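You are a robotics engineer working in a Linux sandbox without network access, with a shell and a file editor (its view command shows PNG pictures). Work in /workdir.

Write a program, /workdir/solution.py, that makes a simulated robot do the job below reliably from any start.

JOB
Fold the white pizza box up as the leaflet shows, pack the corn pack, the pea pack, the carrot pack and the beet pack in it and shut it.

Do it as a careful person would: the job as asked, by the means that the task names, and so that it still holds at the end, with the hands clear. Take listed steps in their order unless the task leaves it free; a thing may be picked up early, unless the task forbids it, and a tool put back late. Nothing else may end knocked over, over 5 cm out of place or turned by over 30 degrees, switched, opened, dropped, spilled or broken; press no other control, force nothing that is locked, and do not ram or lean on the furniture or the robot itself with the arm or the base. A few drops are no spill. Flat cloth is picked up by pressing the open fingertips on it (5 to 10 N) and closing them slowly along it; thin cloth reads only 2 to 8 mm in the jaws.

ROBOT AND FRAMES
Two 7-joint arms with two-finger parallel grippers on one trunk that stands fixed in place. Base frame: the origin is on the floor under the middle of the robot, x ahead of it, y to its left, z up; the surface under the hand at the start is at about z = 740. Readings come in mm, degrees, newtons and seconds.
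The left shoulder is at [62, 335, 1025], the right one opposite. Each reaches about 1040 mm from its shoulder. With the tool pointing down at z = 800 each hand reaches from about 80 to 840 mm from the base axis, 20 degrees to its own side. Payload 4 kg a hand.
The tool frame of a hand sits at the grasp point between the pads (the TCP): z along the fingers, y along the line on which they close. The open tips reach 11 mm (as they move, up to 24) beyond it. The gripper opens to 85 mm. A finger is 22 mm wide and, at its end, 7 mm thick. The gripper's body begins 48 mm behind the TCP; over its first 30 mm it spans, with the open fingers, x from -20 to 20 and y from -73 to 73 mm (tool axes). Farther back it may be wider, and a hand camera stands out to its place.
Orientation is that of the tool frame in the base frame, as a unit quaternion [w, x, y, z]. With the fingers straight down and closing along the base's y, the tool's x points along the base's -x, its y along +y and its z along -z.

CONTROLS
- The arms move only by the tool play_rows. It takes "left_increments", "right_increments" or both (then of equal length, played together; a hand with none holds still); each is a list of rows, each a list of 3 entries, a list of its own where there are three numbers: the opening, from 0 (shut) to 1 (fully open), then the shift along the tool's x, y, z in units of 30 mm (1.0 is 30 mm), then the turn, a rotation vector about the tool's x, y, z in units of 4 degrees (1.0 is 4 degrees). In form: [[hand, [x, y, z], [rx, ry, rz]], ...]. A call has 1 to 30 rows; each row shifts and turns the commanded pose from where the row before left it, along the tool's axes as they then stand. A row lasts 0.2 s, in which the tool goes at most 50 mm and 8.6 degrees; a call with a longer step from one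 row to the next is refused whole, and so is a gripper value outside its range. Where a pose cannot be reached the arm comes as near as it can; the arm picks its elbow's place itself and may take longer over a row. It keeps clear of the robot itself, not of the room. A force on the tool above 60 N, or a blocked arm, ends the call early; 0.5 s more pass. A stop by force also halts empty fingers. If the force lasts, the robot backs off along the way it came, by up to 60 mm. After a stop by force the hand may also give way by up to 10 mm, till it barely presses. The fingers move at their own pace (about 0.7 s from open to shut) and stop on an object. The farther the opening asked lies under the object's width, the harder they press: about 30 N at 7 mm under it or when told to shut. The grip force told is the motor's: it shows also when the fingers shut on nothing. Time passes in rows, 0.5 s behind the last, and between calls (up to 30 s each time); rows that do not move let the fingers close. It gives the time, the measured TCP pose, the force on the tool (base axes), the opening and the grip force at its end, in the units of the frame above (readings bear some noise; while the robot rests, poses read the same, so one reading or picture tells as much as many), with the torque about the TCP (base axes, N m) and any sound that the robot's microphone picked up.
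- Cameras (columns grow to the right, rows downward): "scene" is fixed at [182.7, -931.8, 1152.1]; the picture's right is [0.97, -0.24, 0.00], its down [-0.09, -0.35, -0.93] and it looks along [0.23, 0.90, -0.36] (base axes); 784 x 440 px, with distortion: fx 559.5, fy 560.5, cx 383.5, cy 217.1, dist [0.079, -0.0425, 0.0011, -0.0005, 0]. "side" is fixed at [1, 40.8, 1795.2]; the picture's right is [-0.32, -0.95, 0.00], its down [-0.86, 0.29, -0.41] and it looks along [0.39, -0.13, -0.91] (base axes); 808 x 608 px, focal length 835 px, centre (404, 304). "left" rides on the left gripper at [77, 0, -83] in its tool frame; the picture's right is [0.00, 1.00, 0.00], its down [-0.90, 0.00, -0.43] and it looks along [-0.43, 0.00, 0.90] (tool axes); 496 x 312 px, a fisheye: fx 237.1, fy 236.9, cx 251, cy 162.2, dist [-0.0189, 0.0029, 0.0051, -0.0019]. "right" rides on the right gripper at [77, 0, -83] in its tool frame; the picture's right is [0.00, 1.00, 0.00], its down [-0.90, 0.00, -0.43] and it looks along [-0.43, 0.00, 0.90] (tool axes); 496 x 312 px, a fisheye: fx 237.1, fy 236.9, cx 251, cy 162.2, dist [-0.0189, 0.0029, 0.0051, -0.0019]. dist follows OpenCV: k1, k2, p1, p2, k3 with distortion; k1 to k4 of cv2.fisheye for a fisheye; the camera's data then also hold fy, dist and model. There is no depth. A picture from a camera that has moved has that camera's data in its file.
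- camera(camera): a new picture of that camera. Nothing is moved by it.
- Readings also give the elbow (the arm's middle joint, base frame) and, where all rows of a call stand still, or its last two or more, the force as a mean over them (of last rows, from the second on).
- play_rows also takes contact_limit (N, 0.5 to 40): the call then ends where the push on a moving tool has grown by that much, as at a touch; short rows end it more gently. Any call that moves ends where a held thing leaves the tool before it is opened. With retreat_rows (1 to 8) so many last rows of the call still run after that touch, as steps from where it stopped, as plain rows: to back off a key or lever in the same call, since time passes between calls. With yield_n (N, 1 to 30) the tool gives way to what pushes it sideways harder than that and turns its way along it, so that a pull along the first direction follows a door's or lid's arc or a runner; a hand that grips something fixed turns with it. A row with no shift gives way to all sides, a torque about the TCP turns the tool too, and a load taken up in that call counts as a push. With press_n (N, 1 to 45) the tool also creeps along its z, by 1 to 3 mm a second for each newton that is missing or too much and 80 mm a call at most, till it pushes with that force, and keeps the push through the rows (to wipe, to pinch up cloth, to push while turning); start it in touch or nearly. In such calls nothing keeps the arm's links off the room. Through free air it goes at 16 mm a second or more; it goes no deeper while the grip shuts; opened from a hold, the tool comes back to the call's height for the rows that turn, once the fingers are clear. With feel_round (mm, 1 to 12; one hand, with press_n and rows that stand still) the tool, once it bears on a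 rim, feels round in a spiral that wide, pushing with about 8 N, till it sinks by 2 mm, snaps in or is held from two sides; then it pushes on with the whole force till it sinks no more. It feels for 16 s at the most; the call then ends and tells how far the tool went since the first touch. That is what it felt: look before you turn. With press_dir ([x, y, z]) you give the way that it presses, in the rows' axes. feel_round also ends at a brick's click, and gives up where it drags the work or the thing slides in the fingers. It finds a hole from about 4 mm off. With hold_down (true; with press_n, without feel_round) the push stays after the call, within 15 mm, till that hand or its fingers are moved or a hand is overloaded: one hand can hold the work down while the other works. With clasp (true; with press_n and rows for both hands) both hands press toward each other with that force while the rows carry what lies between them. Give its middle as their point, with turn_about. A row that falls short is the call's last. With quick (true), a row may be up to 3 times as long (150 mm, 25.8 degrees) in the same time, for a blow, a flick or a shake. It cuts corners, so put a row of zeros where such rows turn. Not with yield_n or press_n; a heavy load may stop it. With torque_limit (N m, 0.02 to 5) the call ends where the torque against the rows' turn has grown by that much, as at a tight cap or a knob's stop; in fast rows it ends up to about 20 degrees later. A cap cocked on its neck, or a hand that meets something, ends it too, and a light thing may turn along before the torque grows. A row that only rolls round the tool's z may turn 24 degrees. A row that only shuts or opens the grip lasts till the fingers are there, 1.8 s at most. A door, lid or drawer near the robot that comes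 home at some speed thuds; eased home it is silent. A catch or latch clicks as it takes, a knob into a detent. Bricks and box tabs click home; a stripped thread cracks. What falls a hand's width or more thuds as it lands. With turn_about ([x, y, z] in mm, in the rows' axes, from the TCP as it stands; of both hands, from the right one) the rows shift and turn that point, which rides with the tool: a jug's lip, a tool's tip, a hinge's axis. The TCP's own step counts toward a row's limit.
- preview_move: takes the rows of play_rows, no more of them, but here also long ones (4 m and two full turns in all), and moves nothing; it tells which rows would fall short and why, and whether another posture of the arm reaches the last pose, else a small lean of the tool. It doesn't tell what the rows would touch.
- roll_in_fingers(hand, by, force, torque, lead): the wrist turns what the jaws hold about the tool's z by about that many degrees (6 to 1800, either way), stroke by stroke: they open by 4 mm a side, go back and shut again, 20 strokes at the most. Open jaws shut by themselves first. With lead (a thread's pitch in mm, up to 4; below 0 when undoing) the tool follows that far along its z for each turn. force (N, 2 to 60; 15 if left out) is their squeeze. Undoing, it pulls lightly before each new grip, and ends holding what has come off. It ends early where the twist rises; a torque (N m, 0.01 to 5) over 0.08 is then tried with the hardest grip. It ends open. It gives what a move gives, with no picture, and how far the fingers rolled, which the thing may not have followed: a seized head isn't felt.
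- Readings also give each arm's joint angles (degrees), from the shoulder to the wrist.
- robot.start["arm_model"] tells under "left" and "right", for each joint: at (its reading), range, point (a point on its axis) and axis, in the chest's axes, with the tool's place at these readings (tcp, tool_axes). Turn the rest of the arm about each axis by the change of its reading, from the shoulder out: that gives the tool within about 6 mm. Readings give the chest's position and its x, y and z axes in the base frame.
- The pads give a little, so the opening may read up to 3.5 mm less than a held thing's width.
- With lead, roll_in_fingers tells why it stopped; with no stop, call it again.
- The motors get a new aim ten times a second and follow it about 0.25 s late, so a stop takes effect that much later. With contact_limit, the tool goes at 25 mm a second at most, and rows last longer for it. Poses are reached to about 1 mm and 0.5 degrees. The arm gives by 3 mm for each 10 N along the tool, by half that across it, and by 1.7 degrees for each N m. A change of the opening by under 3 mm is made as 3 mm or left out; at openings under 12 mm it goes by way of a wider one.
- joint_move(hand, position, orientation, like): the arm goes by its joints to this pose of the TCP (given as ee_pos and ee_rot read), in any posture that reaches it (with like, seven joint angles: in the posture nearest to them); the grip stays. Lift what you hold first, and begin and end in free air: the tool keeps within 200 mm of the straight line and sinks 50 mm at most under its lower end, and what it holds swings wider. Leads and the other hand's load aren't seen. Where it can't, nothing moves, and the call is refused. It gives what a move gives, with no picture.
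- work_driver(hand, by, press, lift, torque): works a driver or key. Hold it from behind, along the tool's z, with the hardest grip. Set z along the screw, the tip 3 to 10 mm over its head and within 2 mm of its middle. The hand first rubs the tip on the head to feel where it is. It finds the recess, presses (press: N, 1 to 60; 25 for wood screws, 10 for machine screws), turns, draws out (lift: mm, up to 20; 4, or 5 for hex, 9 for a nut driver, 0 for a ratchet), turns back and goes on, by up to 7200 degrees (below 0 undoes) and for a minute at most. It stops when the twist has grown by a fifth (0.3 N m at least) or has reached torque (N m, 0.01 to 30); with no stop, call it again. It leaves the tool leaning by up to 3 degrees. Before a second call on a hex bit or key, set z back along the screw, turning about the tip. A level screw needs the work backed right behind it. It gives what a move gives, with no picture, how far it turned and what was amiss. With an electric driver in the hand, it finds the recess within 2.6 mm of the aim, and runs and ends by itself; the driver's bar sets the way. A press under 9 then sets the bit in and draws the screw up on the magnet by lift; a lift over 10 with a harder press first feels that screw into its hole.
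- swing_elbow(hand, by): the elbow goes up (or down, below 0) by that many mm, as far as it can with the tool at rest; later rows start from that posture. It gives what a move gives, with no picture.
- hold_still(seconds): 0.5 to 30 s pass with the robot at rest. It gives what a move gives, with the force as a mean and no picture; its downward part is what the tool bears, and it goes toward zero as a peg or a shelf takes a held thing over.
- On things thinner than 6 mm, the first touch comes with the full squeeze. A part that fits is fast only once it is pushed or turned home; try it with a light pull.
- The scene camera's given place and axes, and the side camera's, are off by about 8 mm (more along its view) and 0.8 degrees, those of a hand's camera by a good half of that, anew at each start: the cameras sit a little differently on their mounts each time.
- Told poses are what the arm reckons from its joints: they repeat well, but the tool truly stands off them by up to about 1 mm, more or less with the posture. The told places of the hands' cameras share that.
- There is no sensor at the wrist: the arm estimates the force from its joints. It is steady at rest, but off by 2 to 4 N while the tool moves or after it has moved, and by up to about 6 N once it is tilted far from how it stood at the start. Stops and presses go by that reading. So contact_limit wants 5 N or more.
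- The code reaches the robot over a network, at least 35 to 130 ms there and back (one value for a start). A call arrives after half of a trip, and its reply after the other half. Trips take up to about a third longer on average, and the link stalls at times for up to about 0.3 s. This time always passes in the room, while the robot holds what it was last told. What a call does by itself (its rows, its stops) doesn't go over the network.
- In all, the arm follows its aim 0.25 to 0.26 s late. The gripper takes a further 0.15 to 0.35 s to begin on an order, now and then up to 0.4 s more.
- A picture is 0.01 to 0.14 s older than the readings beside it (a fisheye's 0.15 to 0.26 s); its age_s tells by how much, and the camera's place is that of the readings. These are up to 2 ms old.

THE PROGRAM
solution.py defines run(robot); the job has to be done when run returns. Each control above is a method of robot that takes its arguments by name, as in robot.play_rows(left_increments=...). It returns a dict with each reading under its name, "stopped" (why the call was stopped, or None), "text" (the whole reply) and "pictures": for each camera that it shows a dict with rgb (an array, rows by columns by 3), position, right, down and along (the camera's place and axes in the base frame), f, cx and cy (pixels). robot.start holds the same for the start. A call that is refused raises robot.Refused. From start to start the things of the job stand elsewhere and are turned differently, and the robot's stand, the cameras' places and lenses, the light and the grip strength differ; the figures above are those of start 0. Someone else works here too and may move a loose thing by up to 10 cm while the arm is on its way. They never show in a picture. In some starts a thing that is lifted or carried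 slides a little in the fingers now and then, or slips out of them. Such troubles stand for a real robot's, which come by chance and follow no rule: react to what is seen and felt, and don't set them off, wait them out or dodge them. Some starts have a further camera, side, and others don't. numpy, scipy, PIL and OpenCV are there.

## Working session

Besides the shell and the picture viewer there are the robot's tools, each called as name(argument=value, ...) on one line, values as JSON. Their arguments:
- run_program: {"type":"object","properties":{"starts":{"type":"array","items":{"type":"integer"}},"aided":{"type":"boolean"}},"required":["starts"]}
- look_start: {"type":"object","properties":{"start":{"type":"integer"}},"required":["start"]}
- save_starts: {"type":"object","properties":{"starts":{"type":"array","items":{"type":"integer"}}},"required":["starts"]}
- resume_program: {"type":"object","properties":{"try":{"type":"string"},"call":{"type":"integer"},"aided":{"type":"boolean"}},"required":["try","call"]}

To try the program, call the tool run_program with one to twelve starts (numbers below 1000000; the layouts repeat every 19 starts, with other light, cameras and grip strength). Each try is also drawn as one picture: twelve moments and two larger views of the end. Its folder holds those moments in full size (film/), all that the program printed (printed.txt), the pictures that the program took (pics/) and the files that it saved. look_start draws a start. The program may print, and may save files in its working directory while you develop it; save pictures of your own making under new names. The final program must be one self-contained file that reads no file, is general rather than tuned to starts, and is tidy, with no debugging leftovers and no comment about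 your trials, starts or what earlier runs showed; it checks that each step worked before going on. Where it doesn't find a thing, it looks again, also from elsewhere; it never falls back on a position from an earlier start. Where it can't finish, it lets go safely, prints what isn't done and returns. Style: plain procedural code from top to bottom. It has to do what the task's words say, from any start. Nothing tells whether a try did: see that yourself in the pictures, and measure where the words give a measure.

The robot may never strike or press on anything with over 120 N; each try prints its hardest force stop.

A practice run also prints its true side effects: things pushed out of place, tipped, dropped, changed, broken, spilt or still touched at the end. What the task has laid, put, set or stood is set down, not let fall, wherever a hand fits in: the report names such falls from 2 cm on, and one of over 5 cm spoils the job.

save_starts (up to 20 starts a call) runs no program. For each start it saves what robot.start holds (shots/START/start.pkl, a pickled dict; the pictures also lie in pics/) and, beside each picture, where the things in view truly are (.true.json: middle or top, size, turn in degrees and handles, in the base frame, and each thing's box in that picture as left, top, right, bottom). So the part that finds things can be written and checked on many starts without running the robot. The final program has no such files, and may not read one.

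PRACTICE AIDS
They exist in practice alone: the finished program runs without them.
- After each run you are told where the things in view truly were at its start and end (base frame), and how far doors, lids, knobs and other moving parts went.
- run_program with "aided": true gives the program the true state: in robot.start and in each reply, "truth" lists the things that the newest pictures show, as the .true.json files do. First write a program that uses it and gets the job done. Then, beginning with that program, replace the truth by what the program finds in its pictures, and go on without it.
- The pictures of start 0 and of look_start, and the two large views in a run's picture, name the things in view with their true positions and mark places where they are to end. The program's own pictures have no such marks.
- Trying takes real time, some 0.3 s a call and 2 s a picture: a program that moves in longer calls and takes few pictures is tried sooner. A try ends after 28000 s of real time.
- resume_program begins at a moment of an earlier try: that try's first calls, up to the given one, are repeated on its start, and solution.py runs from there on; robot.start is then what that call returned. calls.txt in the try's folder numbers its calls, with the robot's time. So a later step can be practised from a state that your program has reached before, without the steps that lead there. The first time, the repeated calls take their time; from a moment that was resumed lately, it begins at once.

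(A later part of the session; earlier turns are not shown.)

View /workdir/a.png

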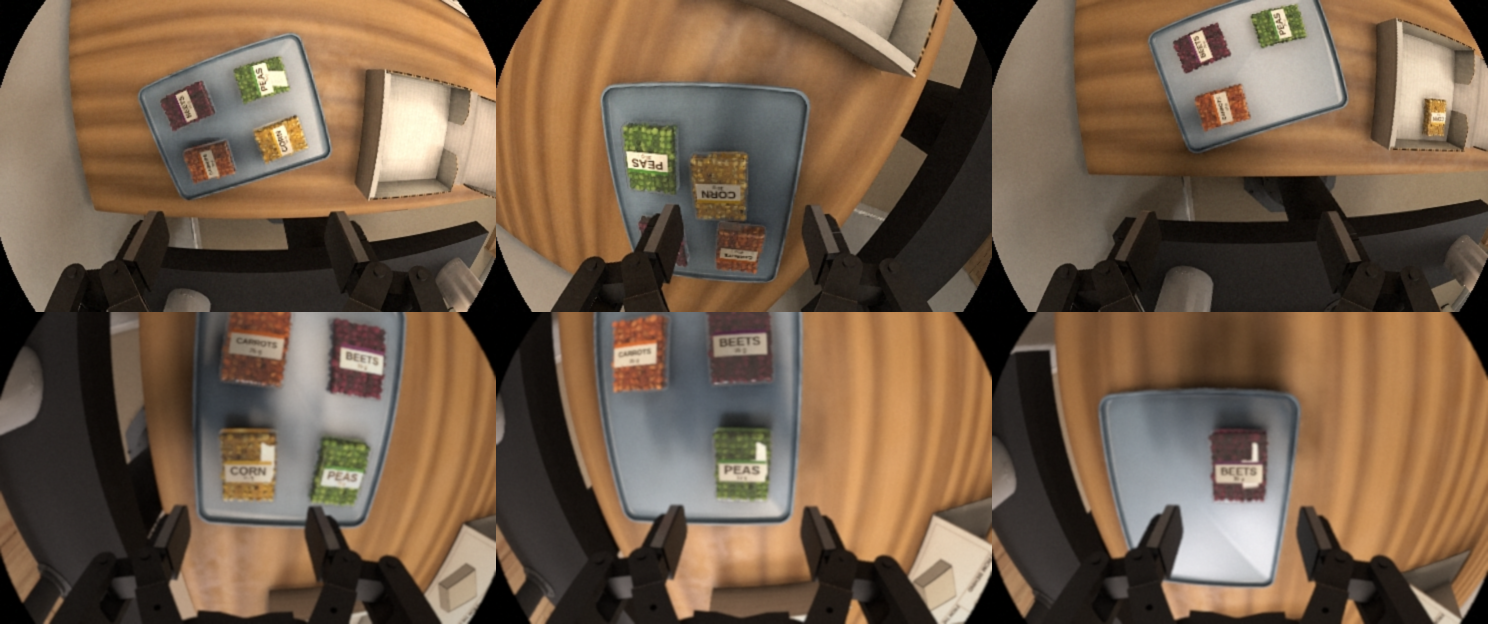

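```bash
cd /workdir && cat mk && ls && wc -l dev/p*.py && cat dev/p0_head.py dev/p1_motion.py
```

```text
#!/bin/bash
# ./mk -> dev build with logging ; ./mk final -> clean ; ./mk extra.py -> dev + extra
cd /workdir/dev; cat p0_head.py p1_motion.py p2_vision.py p2b_track.py p3_steps.py > ../solution.py
[ "$1" = final ] || cat dbg.py $1 >> ../solution.py
cd ..; python3 -c "exec(open('solution.py').read())"; wc -l solution.py
a.png
b.png
dev
lg
m_scene.png
m_side.png
mk
mont.py
ortho.py
pics
rs
ru
runs
rv
sc
shots
solution.py
start0
tb
tr.py
  123 dev/p0_head.py
  170 dev/p1_motion.py
  176 dev/p2_vision.py
  192 dev/p2b_track.py
  569 dev/p3_before_nudge.py
  597 dev/p3_steps.py
 1827 total
"""Folds the pizza box, packs the four vegetable packs in it and shuts it.

Lengths are in mm, angles in degrees, forces in N. Most places are given in the box frame: its
origin is on the table under the middle of the box's base, v points toward the lid, z up, and u
across, toward the robot once the blank has been slid to its working place.
"""
import re
from collections import namedtuple
from functools import partial
from types import SimpleNamespace

import cv2
import numpy as np
from scipy.optimize import least_squares
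from scipy.spatial.transform import Rotation

U, V, Z = np.eye(3)
HANDS = ('left', 'right')
TABLE = 740.0
CARD = 2.8
CAMERAS = ('left', 'right', 'scene')
PACK = (47, 61, 18)
SLOTS = {'corn pack': (34, 31), 'pea pack': (-34, 31), 'carrot pack': (34, -29), 'beet pack': (-34, -29)}

Pose = namedtuple('Pose', 'position rotation opening')
Pack = namedtuple('Pack', 'top yaw score on_edge', defaults=(0, False))
state = SimpleNamespace()


class Trouble(Exception):
    """A step did not go as it should."""


# ---------------------------------------------------------------- geometry

def unit(vector):
    return np.asarray(vector, float) / np.linalg.norm(vector)


def turn(axis, angle):
    return Rotation.from_rotvec(unit(axis) * np.radians(angle)).as_matrix()


def polar(radius, angle):
    return radius * np.array([np.cos(np.radians(angle)), np.sin(np.radians(angle))])


def wrap(angle, period=360):
    return (angle + period / 2) % period - period / 2


def panel(parent, out, hinge, corners):
    """A piece of the blank that is creased to its parent at `hinge` mm along `out`."""
    corners = np.array(corners, float)
    if cv2.contourArea(corners.astype(np.float32), True) < 0:
        corners = corners[::-1]
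    rim, tangents = [], []
    for a, b in zip(corners, np.roll(corners, -1, axis=0)):
        count = int(np.linalg.norm(b - a) // 5) + 1
        rim += [[*(a + (b - a) * (i + 0.5) / count), 0] for i in range(count)]
        tangents += [unit([*(b - a), 0])] * count
    rim, normals = np.array(rim), np.cross(tangents, Z)
    sides = np.unique(normals, axis=0)
    bounds = np.c_[sides, (rim @ sides.T).max(axis=0)]
    return SimpleNamespace(parent=parent, out=out, hinge=hinge, length=(rim @ out).max() - hinge, rim=rim,
                           tangents=np.array(tangents), normals=normals, bounds=bounds)


def cut_blank():
    def both_halves(*half):
        return [*half, *[(-u, v) for u, v in half[::-1]]]

    panels = {
        'base': panel(None, V, 0, both_halves((81.5, -86.7), (81.5, 86.6))),
        'front wall': panel('base', -V, 86.7, both_halves((81.5, -86.7), (81.5, -136.5))),
        'wall top': panel('front wall', -V, 136.5, both_halves((78.7, -136.5), (78.7, -143.4))),
        'inner wall': panel('wall top', -V, 143.4, both_halves(
            (78.7, -143.4), (75.8, -191.4), (61, -191.4), (61, -194.4), (28, -194.4), (28, -191.4))),
        'back wall': panel('base', V, 86.6, both_halves((81.5, 86.6), (81.5, 137))),
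        'lid': panel('back wall', V, 137, both_halves((76.7, 137), (76.7, 299.5))),
        'flap': panel('lid', V, 299.5, both_halves((72, 299.5), (60.2, 340.4)))}
    for name, s in (('near', 1), ('far', -1)):
        side = [(81.5, -83.1), (131.7, -83.1), (131.7, 83.1), (81.5, 83.1)]
        ear = [(84.5, 83.1), (129.2, 83.1), (129.2, 122.5), (119.2, 142.3), (84.5, 142.3)]
        wing = [(76.7, 143.5), (86, 146), (92.5, 150.5), (100.7, 159), (109, 172), (118.2, 189.5), (118.2, 276.3),
                (76.7, 292.6)]
        panels[name + ' side'] = panel('base', s * U, 81.5, np.multiply(side, [s, 1]))
        panels[name + ' back ear'] = panel(name + ' side', V, 83.1, np.multiply(ear, [s, 1]))
        panels[name + ' front ear'] = panel(name + ' side', -V, 83.1, np.multiply(ear, [s, -1]))
        panels[name + ' wing'] = panel('lid', s * U, 76.7, np.multiply(wing, [s, 1]))
    return panels


def on_panel(piece, points):
    return np.all(points @ piece.bounds[:, :3].T < piece.bounds[:, 3], axis=1)


def cut_rims(panels):
    """For the rim points of all panels, whether they lie on a cut edge and not on a crease."""
    beyond = np.vstack([piece.rim + piece.normals for piece in panels.values()])
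    return ~np.any([on_panel(piece, beyond) for piece in panels.values()], axis=0)


PANELS = cut_blank()
CUT = cut_rims(PANELS)
TRAY = [name for name in PANELS if re.search('side|front|wall top|inner', name)]


def panel_frames(box):
    """For each panel the rotation and shift that take it from the flat blank to the base frame.

    `box` holds x, y and yaw of the box frame, the panel that is 'down' on the table and, under each
    panel's name, the angle of its crease.
    """
    frames = {'base': (np.eye(3), np.zeros(3))}
    for name, piece in PANELS.items():
        if piece.parent:
            rotation, shift = frames[piece.parent]
            folded = rotation @ turn([piece.out[1], -piece.out[0], 0], box[name])
            frames[name] = (folded, shift + (rotation - folded) @ piece.out * piece.hinge)
    laid = turn(Z, box['yaw']) @ frames[box['down']][0].T
    origin = [box['x'], box['y'], TABLE + CARD / 2] - laid @ frames[box['down']][1]
    return {name: (laid @ rotation, laid @ shift + origin) for name, (rotation, shift) in frames.items()}


# ---------------------------------------------------------------- poses of the hands

def tool(camera_side, lean_to=U, lean=0):
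    """The tool's axes with the fingers down, the camera on one side and the wrist leaning over."""
    return turn(np.cross(Z, lean_to), lean) @ np.column_stack([camera_side, np.cross(camera_side, Z), -Z])


def tip_reach(opening):
    """How far the fingertips stand beyond the TCP."""
    return np.interp(opening, [0, 20, 30, 40, 50, 60, 70, 85], [24, 24, 23.4, 22.5, 21, 18.9, 16.2, 11])


def from_box(point):
    return turn(Z, state.box['yaw']) @ point + [state.box['x'], state.box['y'], TABLE]


def place(point, rotation, opening, offset=(0, 0)):
    """The pose that has the fingertips, or the spot `offset` beside their middle, at a point of the box frame."""
    rotation = turn(Z, state.box['yaw']) @ rotation
    return Pose(from_box(point) - rotation @ [*offset, tip_reach(opening)], rotation, opening)


def place_finger(point, rotation, opening, side, back=False):
    """The pose that has the tip of the finger on `side` at the point, with its pad or with its back."""
    return place(point, rotation, opening, (0, np.sign(rotation[:, 1] @ side) * (opening / 2 + 7 * back)))


# ---------------------------------------------------------------- moving the arms

UPRIGHT = {'left': [35, 20, 0, 95, 0, 65, -35], 'right': [5, 15, 0, 100, 0, 65, -5]}
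LEANING = [15, 30, 0, 130, -85, 40, 60]
WRIST_STOP = {'left': -245, 'right': -160}
LEFT_SHOULDER = np.array([62, 335, 1025])


def call(control, **arguments):
    reply = getattr(state.robot, control)(**arguments)
    if 'left_ee_pos' in reply:
        state.reading = reply
    state.clicks += ''.join(re.findall('heard:.*', reply['text'])).count('click')
    return reply


def width(hand):
    return state.reading[hand + '_gripper_width']


def force(hand):
    """The force on the tool, in the box frame."""
    return state.reading[hand + '_ft_force'] @ turn(Z, state.box['yaw'])


def measured(hand):
    opening = state.command[hand].opening if hand in state.command else np.clip(width(hand), 0, 85)
    rotation = Rotation.from_quat(np.roll(state.reading[hand + '_ee_rot'], -1)).as_matrix()
    return Pose(np.array(state.reading[hand + '_ee_pos'], float), rotation, opening)


def shifted(hand, by):
    """The hand's commanded pose, moved along the box frame's axes."""
    pose = state.command[hand]
    return pose._replace(position=pose.position + turn(Z, state.box['yaw']) @ by)


def row_to(hand, pose):
    """The row that takes the commanded pose to `pose`, or as far toward it as one row may."""
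    position, rotation, _ = state.command[hand]
    shift = (pose.position - position) @ rotation
    twist = Rotation.from_matrix(rotation.T @ pose.rotation).as_rotvec()
    share = 1 / max(1, np.linalg.norm(shift) / 49, np.degrees(np.linalg.norm(twist)) / 8.5)
    shift, twist = share * shift, share * twist
    state.command[hand] = Pose(position + rotation @ shift, rotation @ Rotation.from_rotvec(twist).as_matrix(),
                               pose.opening)
    return [float(pose.opening / 85), (shift / 30).tolist(), (np.degrees(twist) / 4).tolist()]


def path(hand, poses, step=45, twist_step=8):
    """The poses, one for each row, that lead from the commanded pose through `poses`."""
    steps = []
    for start, end in zip([state.command[hand], *poses], poses):
        shift = end.position - start.position
        twist = Rotation.from_matrix(start.rotation.T @ end.rotation).as_rotvec()
        count = int(np.ceil(max(1, np.linalg.norm(shift) / step, np.degrees(np.linalg.norm(twist)) / twist_step)))
        for share in np.arange(1, count + 1) / count:
            rotation = start.rotation @ Rotation.from_rotvec(share * twist).as_matrix()
            steps.append(Pose(start.position + share * shift, rotation, end.opening))
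    return steps


def play(paths, rest=0, **limits):
    """Plays each hand's path and `rest` still rows. With a limit given, a stop is an ordinary end."""
    count = max(map(len, paths.values())) + rest
    paths = {hand: steps + steps[-1:] * (count - len(steps)) for hand, steps in paths.items()}
    while count > 0:
        rows = {hand + '_increments': [row_to(hand, pose) for pose in steps[:30]] for hand, steps in paths.items()}
        reply, played = call('play_rows', **rows, **limits), min(30, count)
        short = dict(re.findall(r'(left|right) hand out of reach.*?row (\d+)', reply['text']))
        if reply['stopped']:
            # A stop takes the command from both hands, so a hand that was pressing has to be sent there again.
            paths = {hand: paths.get(hand, [state.command[hand]] * count) for hand in HANDS}
            state.command = {hand: measured(hand) for hand in HANDS}
            if limits:
                return
            if 'left the tool' not in reply['stopped']:
                raise Trouble('the arm was stopped: ' + reply['stopped'])
            row = re.search(r'row (\d+)', reply['stopped'])
            played = max(1, int(row.group(1)) - 1) if row else played
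            paths, count = {hand: steps + steps[-1:] for hand, steps in paths.items()}, count + 1
        elif short:
            played = min(map(int, short.values()))
            for hand, steps in paths.items():
                state.command[hand] = measured(hand) if hand in short else steps[played - 1]
                if np.linalg.norm(state.command[hand].position - steps[played - 1].position) > 15:
                    raise Trouble(f'the {hand} arm is at the end of its reach')
        paths, count = {hand: steps[played:] for hand, steps in paths.items()}, count - played


def go(hand, *poses, step=45, twist_step=8, **options):
    play({hand: path(hand, poses, step, twist_step)}, **options)


def grip(hand, opening, rest=0):
    go(hand, state.command[hand]._replace(opening=opening), rest=rest)


def wrist_angle(hand, rotation):
    """The heading of the tool's camera side, counted from where the wrist runs into its stop."""
    side = rotation[:, 0] + rotation[2, 0] * (rotation[:, 2] - Z) / (1 - rotation[2, 2])
    return (np.degrees(np.arctan2(side[1], side[0])) - WRIST_STOP[hand]) % 360


def route(hand, goal, height):
    """The path up to `height`, across and down to the goal, with the wrist turning the way that it can."""
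    start = state.command[hand]
    up, over = (pose._replace(position=np.maximum(pose.position, [-np.inf, -np.inf, TABLE + height]))
                for pose in (start, goal))
    first, last = wrist_angle(hand, start.rotation), wrist_angle(hand, goal.rotation)
    between = [Pose(up.position + share * (over.position - up.position),
                    tool([*polar(1, WRIST_STOP[hand] + first + share * (last - first)), 0]), goal.opening)
               for share in np.linspace(0, 1, int(abs(last - first) // 80) + 2)[1:-1]]
    return path(hand, [up, *between, over, goal])


def travel(goals, height=120):
    """Takes the hands through free air to their goals and lets them come to rest there."""
    play({hand: route(hand, goal, height) for hand, goal in goals.items()}, rest=2)
    for hand, goal in goals.items():
        state.command[hand] = measured(hand)
        if np.linalg.norm(state.command[hand].position - goal.position) > 5:
            raise Trouble(f'the {hand} hand does not get where it should')


def swing(hand, pose, posture):
    """Takes the hand to the pose with its arm in the given posture."""
    orientation = np.roll(Rotation.from_matrix(pose.rotation).as_quat(), 1)
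    call('joint_move', hand=hand, position=pose.position.tolist(), orientation=orientation.tolist(), like=posture)
    state.command[hand] = measured(hand)


def press(hand, push):
    """Lowers the command of a hand that is in touch until it bears down with `push`."""
    for _ in range(3):
        felt = force(hand)[2]
        if abs(felt - push) < 0.1 * push:
            return
        sag = measured(hand).position[2] - state.command[hand].position[2]
        give = np.clip(sag / felt, 0.3, 0.6) if felt > 4 else 0.3
        go(hand, shifted(hand, -Z * give * (push - felt)), step=5)
```

```bash
cd /workdir && cat dev/p2_vision.py dev/p2b_track.py
```

```text
# ---------------------------------------------------------------- pictures

GRID = 4.0
GRID_X, GRID_Y = np.meshgrid(np.arange(60, 900, GRID), np.arange(-760, 560, GRID))


def project(picture, points):
    """Pixels of base-frame points; points behind the camera land far outside the picture."""
    x, y, z = np.moveaxis((points - picture['position']) @ picture['axes'], -1, 0)
    k = picture.get('dist')
    if picture.get('model') == 'fisheye':
        radius = np.hypot(x, y) + 1e-9
        t = np.arctan2(radius, z)
        t2 = np.minimum(t, 1.3) ** 2
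        scale = t * (1 + t2 * (k[0] + t2 * (k[1] + t2 * (k[2] + t2 * k[3])))) / radius
        a, b = x * scale, y * scale
    else:
        a, b = x / np.maximum(z, 1), y / np.maximum(z, 1)
        if k is not None:
            r2 = np.minimum(a * a + b * b, 1)
            scale = 1 + r2 * (k[0] + r2 * (k[1] + r2 * k[4]))
            a, b = (a * scale + 2 * k[2] * a * b + k[3] * (r2 + 2 * a * a),
                    b * scale + 2 * k[3] * a * b + k[2] * (r2 + 2 * b * b))
    return np.stack([picture['f'] * a + picture['cx'], picture.get('fy', picture['f']) * b + picture['cy']], -1)


def sample(image, pixels):
    """The image's values at the pixels; zero outside it."""
    maps = pixels.reshape(-1, *pixels.shape[-2:]).astype(np.float32)
    values = cv2.remap(np.asarray(image, np.float32), maps[..., 0], maps[..., 1], cv2.INTER_LINEAR)
    return values.reshape(pixels.shape[:-1] + image.shape[2:])


def tint(rgb):
    """High for wood and for the card's brown cut edges, low for the card's white faces."""
    return np.log((rgb[..., 0] + 8) / (rgb[..., 2] + 8))


def prepare(raw):
    """The picture with masks of wood and card, and with a whiteness that is nil on wood in any light."""
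    rgb = cv2.GaussianBlur(np.asarray(raw['rgb'], np.float32), (0, 0), 0.6)
    wood = (tint(rgb) > 0.6) & (rgb[..., 0] > 55)
    red, green, blue = np.median(rgb[wood], axis=0) if wood.any() else (150, 100, 60)
    card = (abs(tint(rgb) - 0.2) < 0.25) & (rgb[..., 0] > 0.9 * green)
    layers = np.dstack([tint(rgb), rgb[..., 2] - rgb[..., 0] * blue / red]).astype(np.float32)
    axes = np.column_stack([raw['right'], raw['down'], raw['along']])
    return dict(raw, rgb=rgb, wood=wood, card=card, layers=layers, wood_tint=tint(np.array([red, green, blue])),
                position=np.array(raw['position'], float), axes=axes)


def remount(picture, error):
    """The picture with its camera shifted by error[:3] and turned by error[3:], in the camera's axes."""
    return dict(picture, position=picture['position'] + picture['axes'] @ error[:3],
                axes=picture['axes'] @ Rotation.from_rotvec(np.radians(error[3:])).as_matrix())


def table_map(picture, image, height=0):
    """The image laid out on the grid that covers the table."""
    return sample(image, project(picture, np.dstack([GRID_X, GRID_Y, np.full_like(GRID_X, TABLE + height)])))


def fill(shape, outlines):
    mask = np.zeros(shape[:2], np.uint8)
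    for outline in outlines:
        cv2.fillPoly(mask, [np.round(np.clip(outline, -2000, 2000) * 8).astype(np.int32)], 1, shift=3)
    return mask


def grow(mask, cells):
    disc = cv2.getStructuringElement(cv2.MORPH_ELLIPSE, (2 * abs(cells) + 1,) * 2)
    return (cv2.dilate if cells > 0 else cv2.erode)(mask.astype(np.uint8), disc)


# ---------------------------------------------------------------- finding the box

def outlines(box):
    return [PANELS[name].rim @ rotation.T + shift for name, (rotation, shift) in panel_frames(box).items()]


def silhouette(picture, box):
    return fill(picture['rgb'].shape, [project(picture, outline) for outline in outlines(box)])


def search_box(pictures, box, reach, swivel):
    """The place, within `reach` and `swivel` of the box's, where its shape best covers card and is ringed by wood."""
    maps = [table_map(picture, picture['card'].astype(float) - picture['wood']) for picture in pictures]
    best = (-np.inf, box)
    for yaw in box['yaw'] + np.arange(-swivel, swivel + 1, 4):
        score = np.where(np.hypot(GRID_X - box['x'], GRID_Y - box['y']) < reach, 0, -np.inf)
        for picture, seen in zip(pictures, maps):
            eye = picture['position']
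            shadows = [eye + (points - eye) * (eye[2] - TABLE) / np.maximum(eye[2] - points[:, 2:], 20)
                       for points in outlines(dict(box, yaw=yaw))]
            shape = fill((201, 201), [(points[:, :2] - [box['x'], box['y']]) / GRID + 100 for points in shadows])
            score = score + cv2.filter2D(seen, -1, 3.0 * shape - 2.0 * grow(shape, 5), borderType=cv2.BORDER_CONSTANT)
        cell = np.unravel_index(np.argmax(score), score.shape)
        if score[cell] > best[0]:
            best = (score[cell], dict(box, x=GRID_X[cell], y=GRID_Y[cell], yaw=yaw))
    return best[1]


def rim_points(frames, eye):
    """Points round all panels, on the faces turned toward the eye."""
    return np.vstack([(PANELS[name].rim + np.sign((eye - shift) @ rotation[:, 2]) * Z * CARD / 2) @ rotation.T + shift
                      for name, (rotation, shift) in frames.items()])


def covered(frames, eye, points, beyond):
    """Whether the line from the eye to each point, drawn on by the share `beyond`, goes through card."""
    hit = np.zeros(len(points), bool)
    for name, (rotation, shift) in frames.items():
        start, rays = (eye - shift) @ rotation, (points - eye) @ rotation
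        share = (np.sign(start[2]) * CARD / 2 - start[2]) / (rays[:, 2] + 1e-9)
        hit |= on_panel(PANELS[name], start + share[:, None] * rays) & (share > 0) & (share < 1 + beyond)
    return hit


def match_edges(picture, box, span):
    """Pairs rim points with steps from white card to wood or to a brown cut edge, within `span` pixels.

    Returns the points' numbers, the steps' pixels and the directions across them.
    """
    frames, eye = panel_frames(box), picture['position']
    points = rim_points(frames, eye)
    out = np.vstack([PANELS[name].normals @ rotation.T for name, (rotation, _) in frames.items()])
    along = np.vstack([PANELS[name].tangents @ rotation.T for name, (rotation, _) in frames.items()])
    cut_shows = CUT & (np.sum(out * (eye - points), axis=1) > 0.4 * np.linalg.norm(eye - points, axis=1))
    bare_behind = ~covered(frames, eye, points + 4 * out, 9)
    chosen = np.flatnonzero((cut_shows | bare_behind) & ~covered(frames, eye, points, -0.004))
    pixels, beside, outside = (project(picture, (points + by)[chosen]) for by in (0, along, out))
    across = (beside - pixels)[:, ::-1] * [1, -1]
    across *= np.sign(np.sum(across * (outside - pixels), axis=1, keepdims=True))
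    across /= np.linalg.norm(across, axis=1, keepdims=True) + 1e-9

    steps = np.arange(-span - 2, span + 2.1, 0.5)
    brown, white = np.moveaxis(sample(picture['layers'], pixels[:, None] + steps[:, None] * across[:, None]), -1, 0)
    likely = ((brown[:, 8:] > np.maximum(brown[:, :-8] + 0.14, 0.4)) & (brown[:, :-8] < 0.6)
              & (white[:, :-8] > np.maximum(1.6 * white[:, 8:], 15)))
    fall = np.maximum(white[:, 3:-5] - white[:, 5:-3], 0)
    peak = np.argmax(fall * likely / (1 + (steps[4:-4] / span) ** 2), axis=1)
    weights = fall ** 2 * (abs(np.arange(fall.shape[1]) - peak[:, None]) <= 3) + 1e-9
    offsets = weights @ steps[4:-4] / weights.sum(axis=1)
    found = (fall * likely).max(axis=1) > 4
    return chosen[found], (pixels + offsets[:, None] * across)[found], across[found]


def fit_box(pictures, box, loose=(), cameras=(), spans=(12, 5, 3)):
    """Fits the box's place, the creases named in `loose` and the mounts of `cameras` to the outline seen.

    Returns the box, the mounts' errors and how far each matched rim point lies off its edge (pixels).
    """
    names = ['x', 'y', 'yaw', *loose]
    freedom = np.array([50, 50, 20] + [10] * len(loose) + [5, 5, 5, 0.7, 0.7, 0.7] * len(cameras))

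    def changed(change):
        errors = dict(zip(cameras, change[len(names):].reshape(-1, 6)))
        views = [remount(p, errors[p['camera']]) if p['camera'] in errors else p for p in pictures]
        return dict(box, **{name: box[name] + by for name, by in zip(names, change)}), errors, views

    def misses(change, matches):
        trial, _, views = changed(change)
        frames = panel_frames(trial)
        off = [np.sum((project(view, rim_points(frames, view['position'])[chosen]) - edge) * across, axis=1)
               for view, (chosen, edge, across) in zip(views, matches)]
        return np.concatenate([*off, change / freedom])

    change = np.zeros(len(freedom))
    for span in spans:
        trial, _, views = changed(change)
        matches = [match_edges(view, trial, span) for view in views]
        fit = least_squares(misses, change, args=(matches,), loss='cauchy', f_scale=span / 4, max_nfev=12)
        change = fit.x
    return *changed(change)[:2], abs(fit.fun[:-len(freedom)])


def fits(picture, box, error=np.zeros(6)):
    """Whether the picture shows hardly any wood where the box should be.

    Faces that look down are left out, as the light off the table tints them brown.
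    """
    picture = remount(picture, error)
    tinted = [project(picture, outline) for outline, (rotation, shift) in zip(outlines(box), panel_frames(box).values())
              if rotation[2, 2] * np.sign((picture['position'] - shift) @ rotation[:, 2]) < -0.2]
    inside = grow(silhouette(picture, box), -3) > grow(fill(picture['rgb'].shape, tinted), 3)
    return np.sum(grow(picture['wood'], -2)[inside]) <= 0.03 * inside.sum() + 20


def distance(box, other):
    """About how far the box's parts lie from where they would at the other place."""
    return np.hypot(box['x'] - other['x'], box['y'] - other['y']) + 2.5 * abs(wrap(box['yaw'] - other['yaw']))


def look(*cameras):
    return [dict(remount(prepare(call('camera', camera=name)['pictures'][name]), state.mounts[name]), camera=name)
            for name in cameras]


def support(pictures, box, span=3):
    """How much of the edges in the pictures lies on the box's rims."""
    return sum(len(np.unique(match_edges(picture, box, span)[1] // 6, axis=0)) for picture in pictures)


def follow_box(pictures, box, creases):
    """The box fitted to the pictures from a first guess; the named creases may stand at any angle."""
    springy = ('back wall', 'lid', 'flap') if state.locked else ('near side', 'far side')
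    loose = sorted({*creases, *(name for name in springy if box[name] > 8 and box['down'] == 'base')})
    for spans in ((16, 6), (6, 3)):
        for name in creases:
            guesses = [box | {name: angle} for angle in range(-4, 112, 4)]
            box = max(guesses, key=partial(support, pictures, span=spans[1]))
        box = fit_box(pictures, box, loose, spans=spans)[0]
    return box


def find_box(pictures, expected, creases):
    """The box as the pictures show it; if it is not quite where expected, the table round there is searched too."""
    box = follow_box(pictures, expected, creases)
    if distance(box, expected) > 8 or not all(fits(picture, box) for picture in pictures):
        found = search_box(pictures, expected | {name: box[name] for name in creases}, 130, 40)
        guesses = [found | {'x': found['x'] + x, 'y': found['y'] + y}
                   for x, y in ((0, 0), (15, 0), (-15, 0), (0, 25), (0, -25))]
        other = max((follow_box(pictures, guess, ()) for guess in guesses), key=partial(support, pictures))
        if support(pictures, other) > 1.05 * support(pictures, box):
            box = follow_box(pictures, other, creases)
    return box


def locate(*creases, pictures=None):
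    """Finds the box again and measures the named creases. Returns how far the box has moved."""
    pictures = pictures or look(*CAMERAS)
    before = state.box
    box = max((find_box(pictures, before | {'down': down}, creases) for down in {before['down'], 'base'}),
              key=partial(support, pictures))
    if support(pictures, box) < 80:
        raise Trouble('the box does not look as it should')
    state.box = box
    return distance(box, before)


def choose_spot(pictures, preferred):
    """The place near the preferred one that leaves the most bare table round the box."""
    left, right, scene = (table_map(picture, picture['wood'] | grow(silhouette(picture, state.box), 3)) > 0.5
                          for picture in pictures)
    # The scene camera also sees the table's wooden front, which must not count as part of its top.
    taken = grow(grow((left | right | grow(scene, -7)) == 0, -2), 2).astype(np.float32)
    shape = fill((241, 241), [points[:, :2] / GRID + 120
                              for points in outlines(dict(state.box, x=0, y=0, yaw=preferred['yaw']))])
    weights = sum(weight * grow(shape, cells) for cells, weight in ((2, 3.0), (5, 3.0), (8, 0.3)))
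    if not state.locked:
        # A finger has to get down to the table ahead of the front wall.
        finger = turn(Z, preferred['yaw'])[:2, 1] * -205 / GRID + 120
        weights += 15 * grow(fill(shape.shape, [[finger]]), 9)
    cost = cv2.filter2D(taken, -1, weights) + np.hypot(GRID_X - preferred['x'], GRID_Y - preferred['y'])
    cell = np.unravel_index(np.argmin(cost), cost.shape)
    return dict(preferred, x=GRID_X[cell], y=GRID_Y[cell])


# ---------------------------------------------------------------- finding the packs

# Each vegetable's range of hues, from red at 0 through yellow at 60 to green at 120.
HUES = {'corn pack': (40, 52), 'pea pack': (65, 140), 'carrot pack': (10, 24), 'beet pack': (-60, -3)}
WOOD = (1, 0.775, 0.565)


def off_colour(name, rgb, white):
    """How far colours lie from the vegetable's, in a light that makes white things look `white`; 0 if they match."""
    shares = np.log(rgb / white)
    hue = np.degrees(np.arctan2(shares @ [0, 0.866, -0.866], shares @ [1, -0.5, -0.5]))
    return 0.025 * abs(hue - np.clip(hue, *HUES[name])) + 3 * np.maximum(0.13 - np.ptp(shares, axis=-1), 0)


def match_label(picture, name, centre, yaw, reach, cell):
    """The best place within `reach` of `centre` for a white label across the named pack."""
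    def axis(half):
        return cell * np.arange(-(half // cell), half // cell + 1)

    def mean(image, area):
        return cv2.filter2D(image, -1, area / area.sum())

    def strip(first, last):
        return mean(flat, np.outer((axis(50) - first) * (axis(50) - last) <= 0, np.ones_like(axis(19))))[likely]

    grid = axis(reach + 50)
    points = np.dstack(np.meshgrid(grid, grid, 0)) @ turn(Z, yaw).T + centre
    flat = sample(picture['rgb'], project(picture, points)) + 1
    label = np.outer(np.clip(4.5 - abs(axis(26)) / 2, 0, 1), np.clip(9.5 - abs(axis(21)) / 2, 0, 1))
    white, whole = mean(flat, label), np.ones_like(label)
    blue = cv2.morphologyEx(flat[..., 2], cv2.MORPH_CLOSE, np.ones((int(4 // cell) | 1,) * 2))
    spread = np.sqrt(abs(mean(blue ** 2, whole) - mean(blue, whole) ** 2) + 25)
    score = (mean(blue, label) - mean(blue, 1 - label)) * label.std() / spread
    score -= 4 * np.maximum(abs(picture['wood_tint'] - 0.48 - tint(white)) - 0.22, 0)
    score *= np.outer(abs(grid) <= reach, abs(grid) <= reach)
    likely = score > 0.4
    for end in (1, -1):
        # Each end has this vegetable's colour, and that colour stops with the pack.
        colour, beyond = strip(12 * end, 26 * end), strip(44 * end, 50 * end)
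        score[likely] -= off_colour(name, colour, white[likely])
        score[likely] -= 3 * np.maximum(0.08 - np.ptp(np.log(colour / beyond), axis=1), 0)
    best = np.unravel_index(np.argmax(score), score.shape)
    return Pack(points[best], yaw, score[best])


def best_of(packs):
    return max(packs, key=lambda pack: pack.score)


def refine_pack(picture, pack, name, least):
    """The middle of the pack's top and the heading of its narrow side; None if it is not about there."""
    pack = best_of(match_label(picture, name, pack.top, pack.yaw + by, 10, 0.7) for by in range(-12, 13))
    return pack if pack.score > least else None


def find_pack(picture, name):
    centre = [*picture['position'][:2], TABLE + CARD + PACK[2]]
    pack = best_of(match_label(picture, name, centre, yaw, 270, 3) for yaw in range(0, 180, 10))
    return refine_pack(picture, pack, name, 0.7)


def vegetable_map(picture, name, height):
    """Where the vegetable shows at this height over the table; those of a hue like wood's have to be grainier."""
    rgb = picture['rgb']
    white = np.median(rgb[picture['wood']], axis=0) / WOOD
    mask = off_colour(name, cv2.blur(rgb, (5, 5)) + 1, white) < 0.12
    if name in ('corn pack', 'carrot pack'):
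        grain = cv2.blur(np.sqrt(abs(cv2.cornerMinEigenVal(np.sqrt(rgb[..., 0] + rgb[..., 1]), 4))), (3, 3))
        mask &= (grain > 2.8 * np.median(grain[picture['wood']])) & (rgb[..., 0] > 0.45 * white[0])
    return grow(grow(table_map(picture, cv2.medianBlur(np.uint8(mask), 7), height) > 0.5, 4), -4).astype(float)


def match_outline(picture, name, centre, on_edge=False):
    """The pack near `centre` in a picture from above; None if its vegetable does not fill a pack's outline."""
    (narrow, long, height), least = (PACK[::-1], 0.5) if on_edge else (PACK, 0.66)
    seen = vegetable_map(picture, name, height) * (np.hypot(GRID_X - centre[0], GRID_Y - centre[1]) < 70)
    shapes = [fill((31, 31), [cv2.boxPoints(((15, 15), (narrow / GRID - 1, long / GRID - 1), yaw))])
              for yaw in range(0, 180, 5)]
    shares = np.array([cv2.filter2D(seen, -1, cv2.blur(shape / shape.sum(), (3, 3))) for shape in shapes])
    step, row, column = np.unravel_index(np.argmax(shares), shares.shape)
    pack = Pack(np.array([GRID_X[row, column], GRID_Y[row, column], centre[2]]), 5 * step, shares.max(), on_edge)
    return pack if pack.score > least else None


def measure_pack(name, expected):
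    """The flat pack as the left hand's camera sees it, by its label or else by its outline; None if it is not there."""
    picture = look('left')[0]
    return refine_pack(picture, expected, name, 0.5) or match_outline(picture, name, expected.top)


def find_fallen_pack(pictures, name):
    """A pack whose label does not show is looked for where most of the pictures have its vegetable."""
    cell = np.argmax(cv2.blur(sum(vegetable_map(picture, name, PACK[2]) for picture in pictures), (9, 9)))
    centre = np.array([GRID_X.flat[cell], GRID_Y.flat[cell], TABLE + CARD + PACK[2]])
    travel({'left': Pose(np.array([max(290, centre[0] - 70), centre[1], TABLE + 150]), tool(U, -U, 5), 85)})
    above = look('left')[0]
    return match_outline(above, name, centre) or match_outline(above, name, centre, on_edge=True)


def seek_pack(name, height):
    """Looks for the pack from one place after another, first on the side away from the lid."""
    pictures = []
    for x, y in ((410, 200), (340, 230), (400, 50), (460, 260), (400, -80)):
        travel({'left': Pose(np.array([x, y, TABLE + height]), tool(U, -U, 5), 85)}, height=150)
        pictures += look('left')
        pack = find_pack(pictures[-1], name)
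        if pack:
            return pack
    return find_fallen_pack(pictures, name)
```

```bash
cd /workdir && sed -n 1,330p dev/p3_steps.py
```

```text
# ---------------------------------------------------------------- getting ready

def survey_pose(hand, heading, height, lean=0):
    side = np.array([*polar(1, heading), 0])
    middle = from_box(75 * V)[1] + (160 if hand == 'left' else -160)
    return Pose([420, middle, TABLE + height] - 15 * side, tool(side, -side, lean), 85)


def overview():
    """Takes both hands high over the table and returns what all cameras see from there."""
    for hand in HANDS:
        position, rotation, opening = state.command[hand]
        inboard = np.clip(position, [0, -450, TABLE + 260], [450, 260, 2000])
        go(hand, Pose(np.r_[position[:2], inboard[2]], rotation, opening), Pose(inboard, rotation, opening))
    rightward = state.command['right'].position[1] > survey_pose('right', 0, 0).position[1]
    for hand in HANDS[::-1] if rightward else HANDS:
        swing(hand, survey_pose(hand, 0, 280, 12), UPRIGHT[hand])
    play({hand: [state.command[hand]._replace(opening=85)] for hand in HANDS})
    return look(*CAMERAS)


def survey():
    """Finds the flat blank, and from several views of it the true mount of each camera."""
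    for _ in range(3):
        state.mounts = dict.fromkeys(CAMERAS, np.zeros(6))
        pictures = overview()
        box = search_box(pictures, state.box, np.inf, 180)
        for view in ((-85, 150), (0, 130, 20), (80, 150)):
            play({hand: path(hand, [survey_pose(hand, *view)]) for hand in HANDS}, rest=2)
            pictures += look(*HANDS)
        box, mounts, misses = fit_box(pictures, box, cameras=CAMERAS, spans=(20, 10, 5, 3))
        if np.sum(misses < 1) > 800 and all(fits(picture, box, mounts[picture['camera']]) for picture in pictures):
            state.box, state.mounts = box, mounts
            return
    raise Trouble('the blank is not to be found')


def rock_onto_base():
    """Takes the box that has stayed lying on its back by one side and sets it down on its base."""
    def at(tip, opening, height=30):
        return place(turn(U, -tip) @ [81.5, -90, height] + 86.6 * V, tool(V, V, tip - 25), opening)

    locate('back wall')
    tipped = state.box['back wall']
    travel({'left': at(tipped, 40)}, height=200)
    grip('left', 0)
    go('left', at(tipped / 2, 0), at(0, 0), twist_step=3)
    grip('left', 40)
    go('left', at(0, 40, 130), rest=2)
    locate()
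    if state.box['down'] != 'base':
        raise Trouble('the box still lies on its back')


def drag(points):
    """With the hands on their points of the box, turns it and then shifts it: done apart, both slip less."""
    middle = np.mean(list(points.values()), axis=0)
    stations = [dict(zip('xy', from_box(middle) - turn(Z, yaw) @ middle), yaw=yaw)
                for yaw in np.linspace(state.box['yaw'], state.spot['yaw'], 4)]
    poses = {hand: [] for hand in points}
    for station in [*stations, state.spot]:
        state.box = state.box | station
        for hand, point in points.items():
            poses[hand].append(place(point, tool(-U), 0))
    play({hand: path(hand, poses[hand], step=8, twist_step=4) for hand in points})


def slide_box(u=0):
    """Slides the box to the free spot that was chosen; once its front wall is locked, by that wall at `u`."""
    def over(height):
        return {hand: place(point + height * Z, tool(-U), opening) for hand, point in points.items()}

    opening = 40 if state.locked else 0
    for _ in range(8):
        if state.locked:
            points = {'left': [u, -83.3, 28]}
        else:
            points = {'left': [0, -45, 0], 'right': [np.clip(from_box(240 * V)[0] - 400, -55, 0), 240, 0]}
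        if distance(state.box, state.spot) < 10:
            return
        travel(over(110))
        if locate() > 12 or distance(state.box, state.spot) < 10:
            continue
        play({hand: path(hand, [pose], step=5) for hand, pose in over(10).items()}, contact_limit=9)
        if state.reading['stopped']:
            u = np.copysign(56, -u)
            continue
        play({hand: path(hand, [pose], step=5) for hand, pose in over(-2).items()})
        grip('left', 0)
        drag({hand: point - 2 * Z for hand, point in points.items()})
        grip('left', opening)
        travel({hand: shifted(hand, 110 * Z) for hand in points}, height=0)
        locate()
    if distance(state.box, state.spot) > 30:
        raise Trouble('the box cannot be slid to its working place')


# ---------------------------------------------------------------- folding

def check_place(*creases):
    if locate(*creases) > 25 or distance(state.box, state.spot) > 45:
        raise Trouble('the box has been moved')


def hold(hand, u, v, push, brace=0):
    """Holds the card down with the shut fingers of one hand, leaning away from the other hand.

    A raised lid is taken down to the table, which rocks the box onto its back, and kept there hand over hand.
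    """
    away = -1 if hand == 'left' else 1
    other = 'right' if hand == 'left' else 'left'

    def at(height, slope=0):
        return place([u, *polar(v - 86.6, slope) + (86.6, height)], tool(V, away * V, 25), 0, (11 * away, 0))

    slope = 0
    if state.box['down'] == 'base':
        slope = state.box['back wall']
        travel({other: place([0, v - 205 * away, 130], tool(V), 85)})
    travel({hand: at(100, slope)})
    check_place()
    travel({hand: at(8, slope)}, height=0)
    if slope:
        go(hand, at(8, slope / 2), at(8), step=12, rest=2)
        state.box.update({'down': 'lid', 'back wall': slope - 5})
    go(hand, at(-4), step=6)
    press(hand, push)
    if brace:
        go(hand, shifted(hand, brace * U))


def tries(hand, view, name, least):
    """Counts the tries at a crease, until the cameras show that it stays bent by `least`."""
    for count in range(6):
        travel({hand: view}, height=105)
        if locate(name) > 15:
            raise Trouble('the box has been moved')
        if state.box[name] >= least:
            return
        if count < 5:
            yield count
    raise Trouble(f'the {name} does not stay folded')


def crease_poses(hinge, out):
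    """Poses of a hand whose outer finger works across a crease, by that fingertip's place from the crease."""
    def at(spot, tilt, opening=85):
        return place_finger(hinge + spot[0] * out + spot[1] * Z, tool(V if out[0] else -U, out, tilt), opening, out)
    return at


def pry(hand, at, out, length, push):
    """Presses a finger's pad against the edge of a flat panel and lifts it by friction. Tells if it came up."""
    travel({hand: at((length + 7, 10), 3)}, height=105)
    travel({hand: at((length + 7, 4), 3)}, height=0)
    if force(hand)[2] > 7:
        raise Trouble('something lies in the way of the finger')
    idle = force(hand) @ out
    radius = length - 0.6 * push
    go(hand, at((length + 7, -2), 3), at((radius, -2), 3), step=4)
    missing = push - (force(hand) @ out - idle)
    if missing > 1.5:
        radius -= 0.6 * missing
        go(hand, at((radius, -2), 3), step=4)
    for angles, step in (((6, 12, 18), 2), ((24, 30, 36), 2), ((42, 48, 54), 4)):
        go(hand, *[at(polar(radius - min(3, a / 6), a), max(3, a / 3 - 3)) for a in angles], step=step)
    return force(hand) @ out - idle > 3


def fold_up(hand, name, v, peak, least):
    """Bends a side or a wing well past upright, so that it springs back to about upright."""
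    piece = PANELS[name]
    at = crease_poses(piece.hinge * piece.out + v * V, piece.out)
    radius = piece.length - 9
    for count in tries(hand, place(65 * piece.out + [0, v, 115], tool(V), 85), name, least):
        if state.box[name] > 25:
            travel({hand: at((piece.length + 7, 15), 15)}, height=105)
        elif not pry(hand, at, piece.out, piece.length, 12 + count):
            continue
        go(hand, at(polar(radius - 5, 60), 22), at(polar(radius - 6, 73), 20), step=6)
        state.box[name] = 70
        locate()
        go(hand, at(polar(radius + 2, 72), 15), step=8)
        grip(hand, 24)
        go(hand, *[at(polar(radius, a), 20, 24) for a in np.linspace(120, peak, 5)], step=8)
        call('hold_still', seconds=10)
        go(hand, *[at(polar(radius, a), 10, 24) for a in (130, 110, 90, 70)], at((18, 75), 10, 24), step=15)


def turn_ear_in(hand, side, end):
    """Sweeps an ear round its upright crease, low down where it does not tip the side over."""
    s, e = (1 if side == 'near' else -1), (1 if end == 'back' else -1)

    def at(angle, height=None):
        cos, sin = polar(1, angle)
        radius, gap = np.interp(angle, [30, 90], [50, 44]), CARD / 2 + 7 * abs(cos) + 11 * abs(sin)
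        lean = np.interp(angle, [-30, 15], [12, 0]) if (side, end) == ('near', 'back') else 0
        return place([s * (84 - radius * sin + gap * cos), e * (83 + radius * cos + gap * sin),
                      height or np.interp(angle, [30, 90], [11, 22])], tool(V, -V, lean), 0)

    for _ in tries(hand, place([60 * s, 90 * e, 105], tool(V), 0), f'{side} {end} ear', 76):
        travel({hand: at(-30)}, height=105)
        go(hand, *map(at, (-15, 0, 15, 30, 45, *np.linspace(60, 158, 7))), step=12, rest=10)
        go(hand, *map(at, np.linspace(158, 75, 4)), at(75, 80), step=20)


def square_side(hand, side):
    """Pushes a side upright again after the work on its ears has pulled it outward."""
    s = 1 if side == 'near' else -1
    travel({hand: place([115 * s, -30, 30], tool(V), 0)}, height=105)
    go(hand, place([91 * s, -30, 30], tool(V), 0), step=8, rest=3)
    go(hand, place([110 * s, -30, 30], tool(V), 0), step=8)


def fold_sides():
    hold('right', -12, 40, 45, brace=3)
    fold_up('left', 'near side', -30, 146, 72)
    hold('left', 12, -35, 45, brace=-3)
    fold_up('right', 'far side', 35, 146, 72)


def fold_back_ears():
    hold('left', 0, -35, 30)
    for side in ('far', 'near'):
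        turn_ear_in('right', side, 'back')


def fold_front_ears():
    hold('right', 0, 35, 30)
    for side in ('far', 'near'):
        turn_ear_in('left', side, 'front')
        square_side('left', side)


def raise_front_wall():
    """Bends the inner wall until its edge stands off the table, then lifts the whole wall by that edge."""
    at, lift = crease_poses(-141 * V, -V), crease_poses(-86.7 * V, -V)
    for count in tries('left', place([0, -150, 130], tool(-U), 85), 'front wall', 25):
        if not pry('left', at, -V, 49.5, 8 + count):
            continue
        go('left', at(polar(48, 45), 10), at(polar(48, 30), 10), at((58, 12), 15), at((56, 2), 20), step=12)
        arc = [lift(spot, 20) for spot in ((86, 2), (81, 19), (72, 36), (50, 61), (26, 74), (0, 78), (-14, 77))]
        go('left', *arc, step=10, rest=10)
        go('left', *arc[5:2:-1], lift((80, 60), 20), lift((85, 110), 5), step=20)
        state.box['inner wall'] = 14


def roll_inner_wall():
    """With the front wall between the fingers, rolls the inner wall over the ears and down inside."""
    def at(v, z, tilt, opening=46):
        return place_finger([-50, v, z], tool(-U, -V, tilt), opening, V)

    swing('left', at(-175, 130, 45), LEANING)
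    go('left', at(-175, 66, 45), rest=3)
    go('left', at(-135, 66, 45), at(-100, 78, 45), at(-66, 79, 45), step=12)
    go('left', at(-56, 73, 45), at(-51.5, 62, 40), at(-51, 50, 35), step=5, twist_step=3)
    # The jaws rise as they close, so that their friction lifts the tabs clear of the base.
    for pose in ((-53.5, 39, 20, 37), (-60, 31, 8, 28), (-74, 32, 0, 18), (-78.3, 34, 0, 10)):
        go('left', at(*pose), step=5, twist_step=3)
    call('hold_still', seconds=3)
    go('left', at(-78.3, 22, 0, 10), step=2)


def press_tabs_home():
    """While the left hand keeps the rolled wall together, the right one presses it down into its slots."""
    def at(height):
        return place([62, -79, height], tool(V, V, 22), 0)

    travel({'right': at(70)}, height=100)
    go('right', at(54), step=6)
    press('right', 35)
    for push in (35, 45, 45, 50):
        if state.clicks >= 2:
            break
        # The pinch brings the tabs over their slots, but it also brakes the wall until it is let go.
        press('right', 20)
        grip('left', 0, rest=2)
        press('right', push)
        grip('left', 16, rest=8)
    press('right', 48)
    call('hold_still', seconds=2)
    go('right', at(80))
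    grip('left', 40, rest=2)
    travel({'right': place([0, 130, 130], tool(V), 85)})
    go('left', place([-50, -83, 120], tool(-U), 40))
    swing('left', place([0, -83, 130], tool(-U), 40), UPRIGHT['left'])


def fold_front_wall():
    hold('right', 0, 35, 30)
    raise_front_wall()
    roll_inner_wall()
    press_tabs_home()
    if not state.clicks:
        raise Trouble('the tabs of the front wall have not clicked home')
    state.box.update(dict.fromkeys(TRAY, 89.5))
    state.locked = True


def under_lid(wall, lid, along):
    """The point `along` the lid's outer face, with back wall and lid bent by these angles."""
    return np.r_[0, (86.6, 0) + polar(50.4, wall) + polar(along, wall + lid)]


def raise_back_wall(seconds):
    """Pushes back wall and lid upright. If they lie too low for that, the box is first tipped forward."""
    def on_wall(opening, height=28, tip=0):
        return place(turn(U, tip) @ [0, 4.8, height] - 88.1 * V, tool(-U, -V, tip), opening)

    def under(wall, lid, along):
        return place(under_lid(wall, lid, along), tool(V, V, np.interp(wall, [60, 90], [50, 35])), 0, (-11, 0))

    travel({'left': on_wall(40, 130), 'right': place([0, 320, 250], tool(-U), 85)})
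    check_place('back wall')
    travel({'left': on_wall(40, 38)}, height=0)
    go('left', on_wall(40, 29), step=5)
    grip('left', 0)
    travel({'right': under(10, 8, 260)}, height=200)
    tip = 20 if state.box['back wall'] < 20 else 0
    go('left', on_wall(0, tip=tip), twist_step=3)
    go('right', under(10, 5, 155), step=20)
    go('left', on_wall(0), twist_step=3)
    stroke = ((18, 12, 145), (30, 15, 145), (48, 15, 130), (64, 14, 90), (78, 10, 60), (89, 8, 40))
    go('right', *[under(*bend) for bend in stroke], step=20)
    call('hold_still', seconds=seconds)
    go('right', under(70, 8, 70), under(50, 8, 130), under(30, 5, 145), under(15, 0, 155), under(15, 0, 260), step=30)
    grip('left', 40)
    travel({'left': on_wall(40, 130), 'right': place([0, 320, 250], tool(-U), 85)}, height=200)
```

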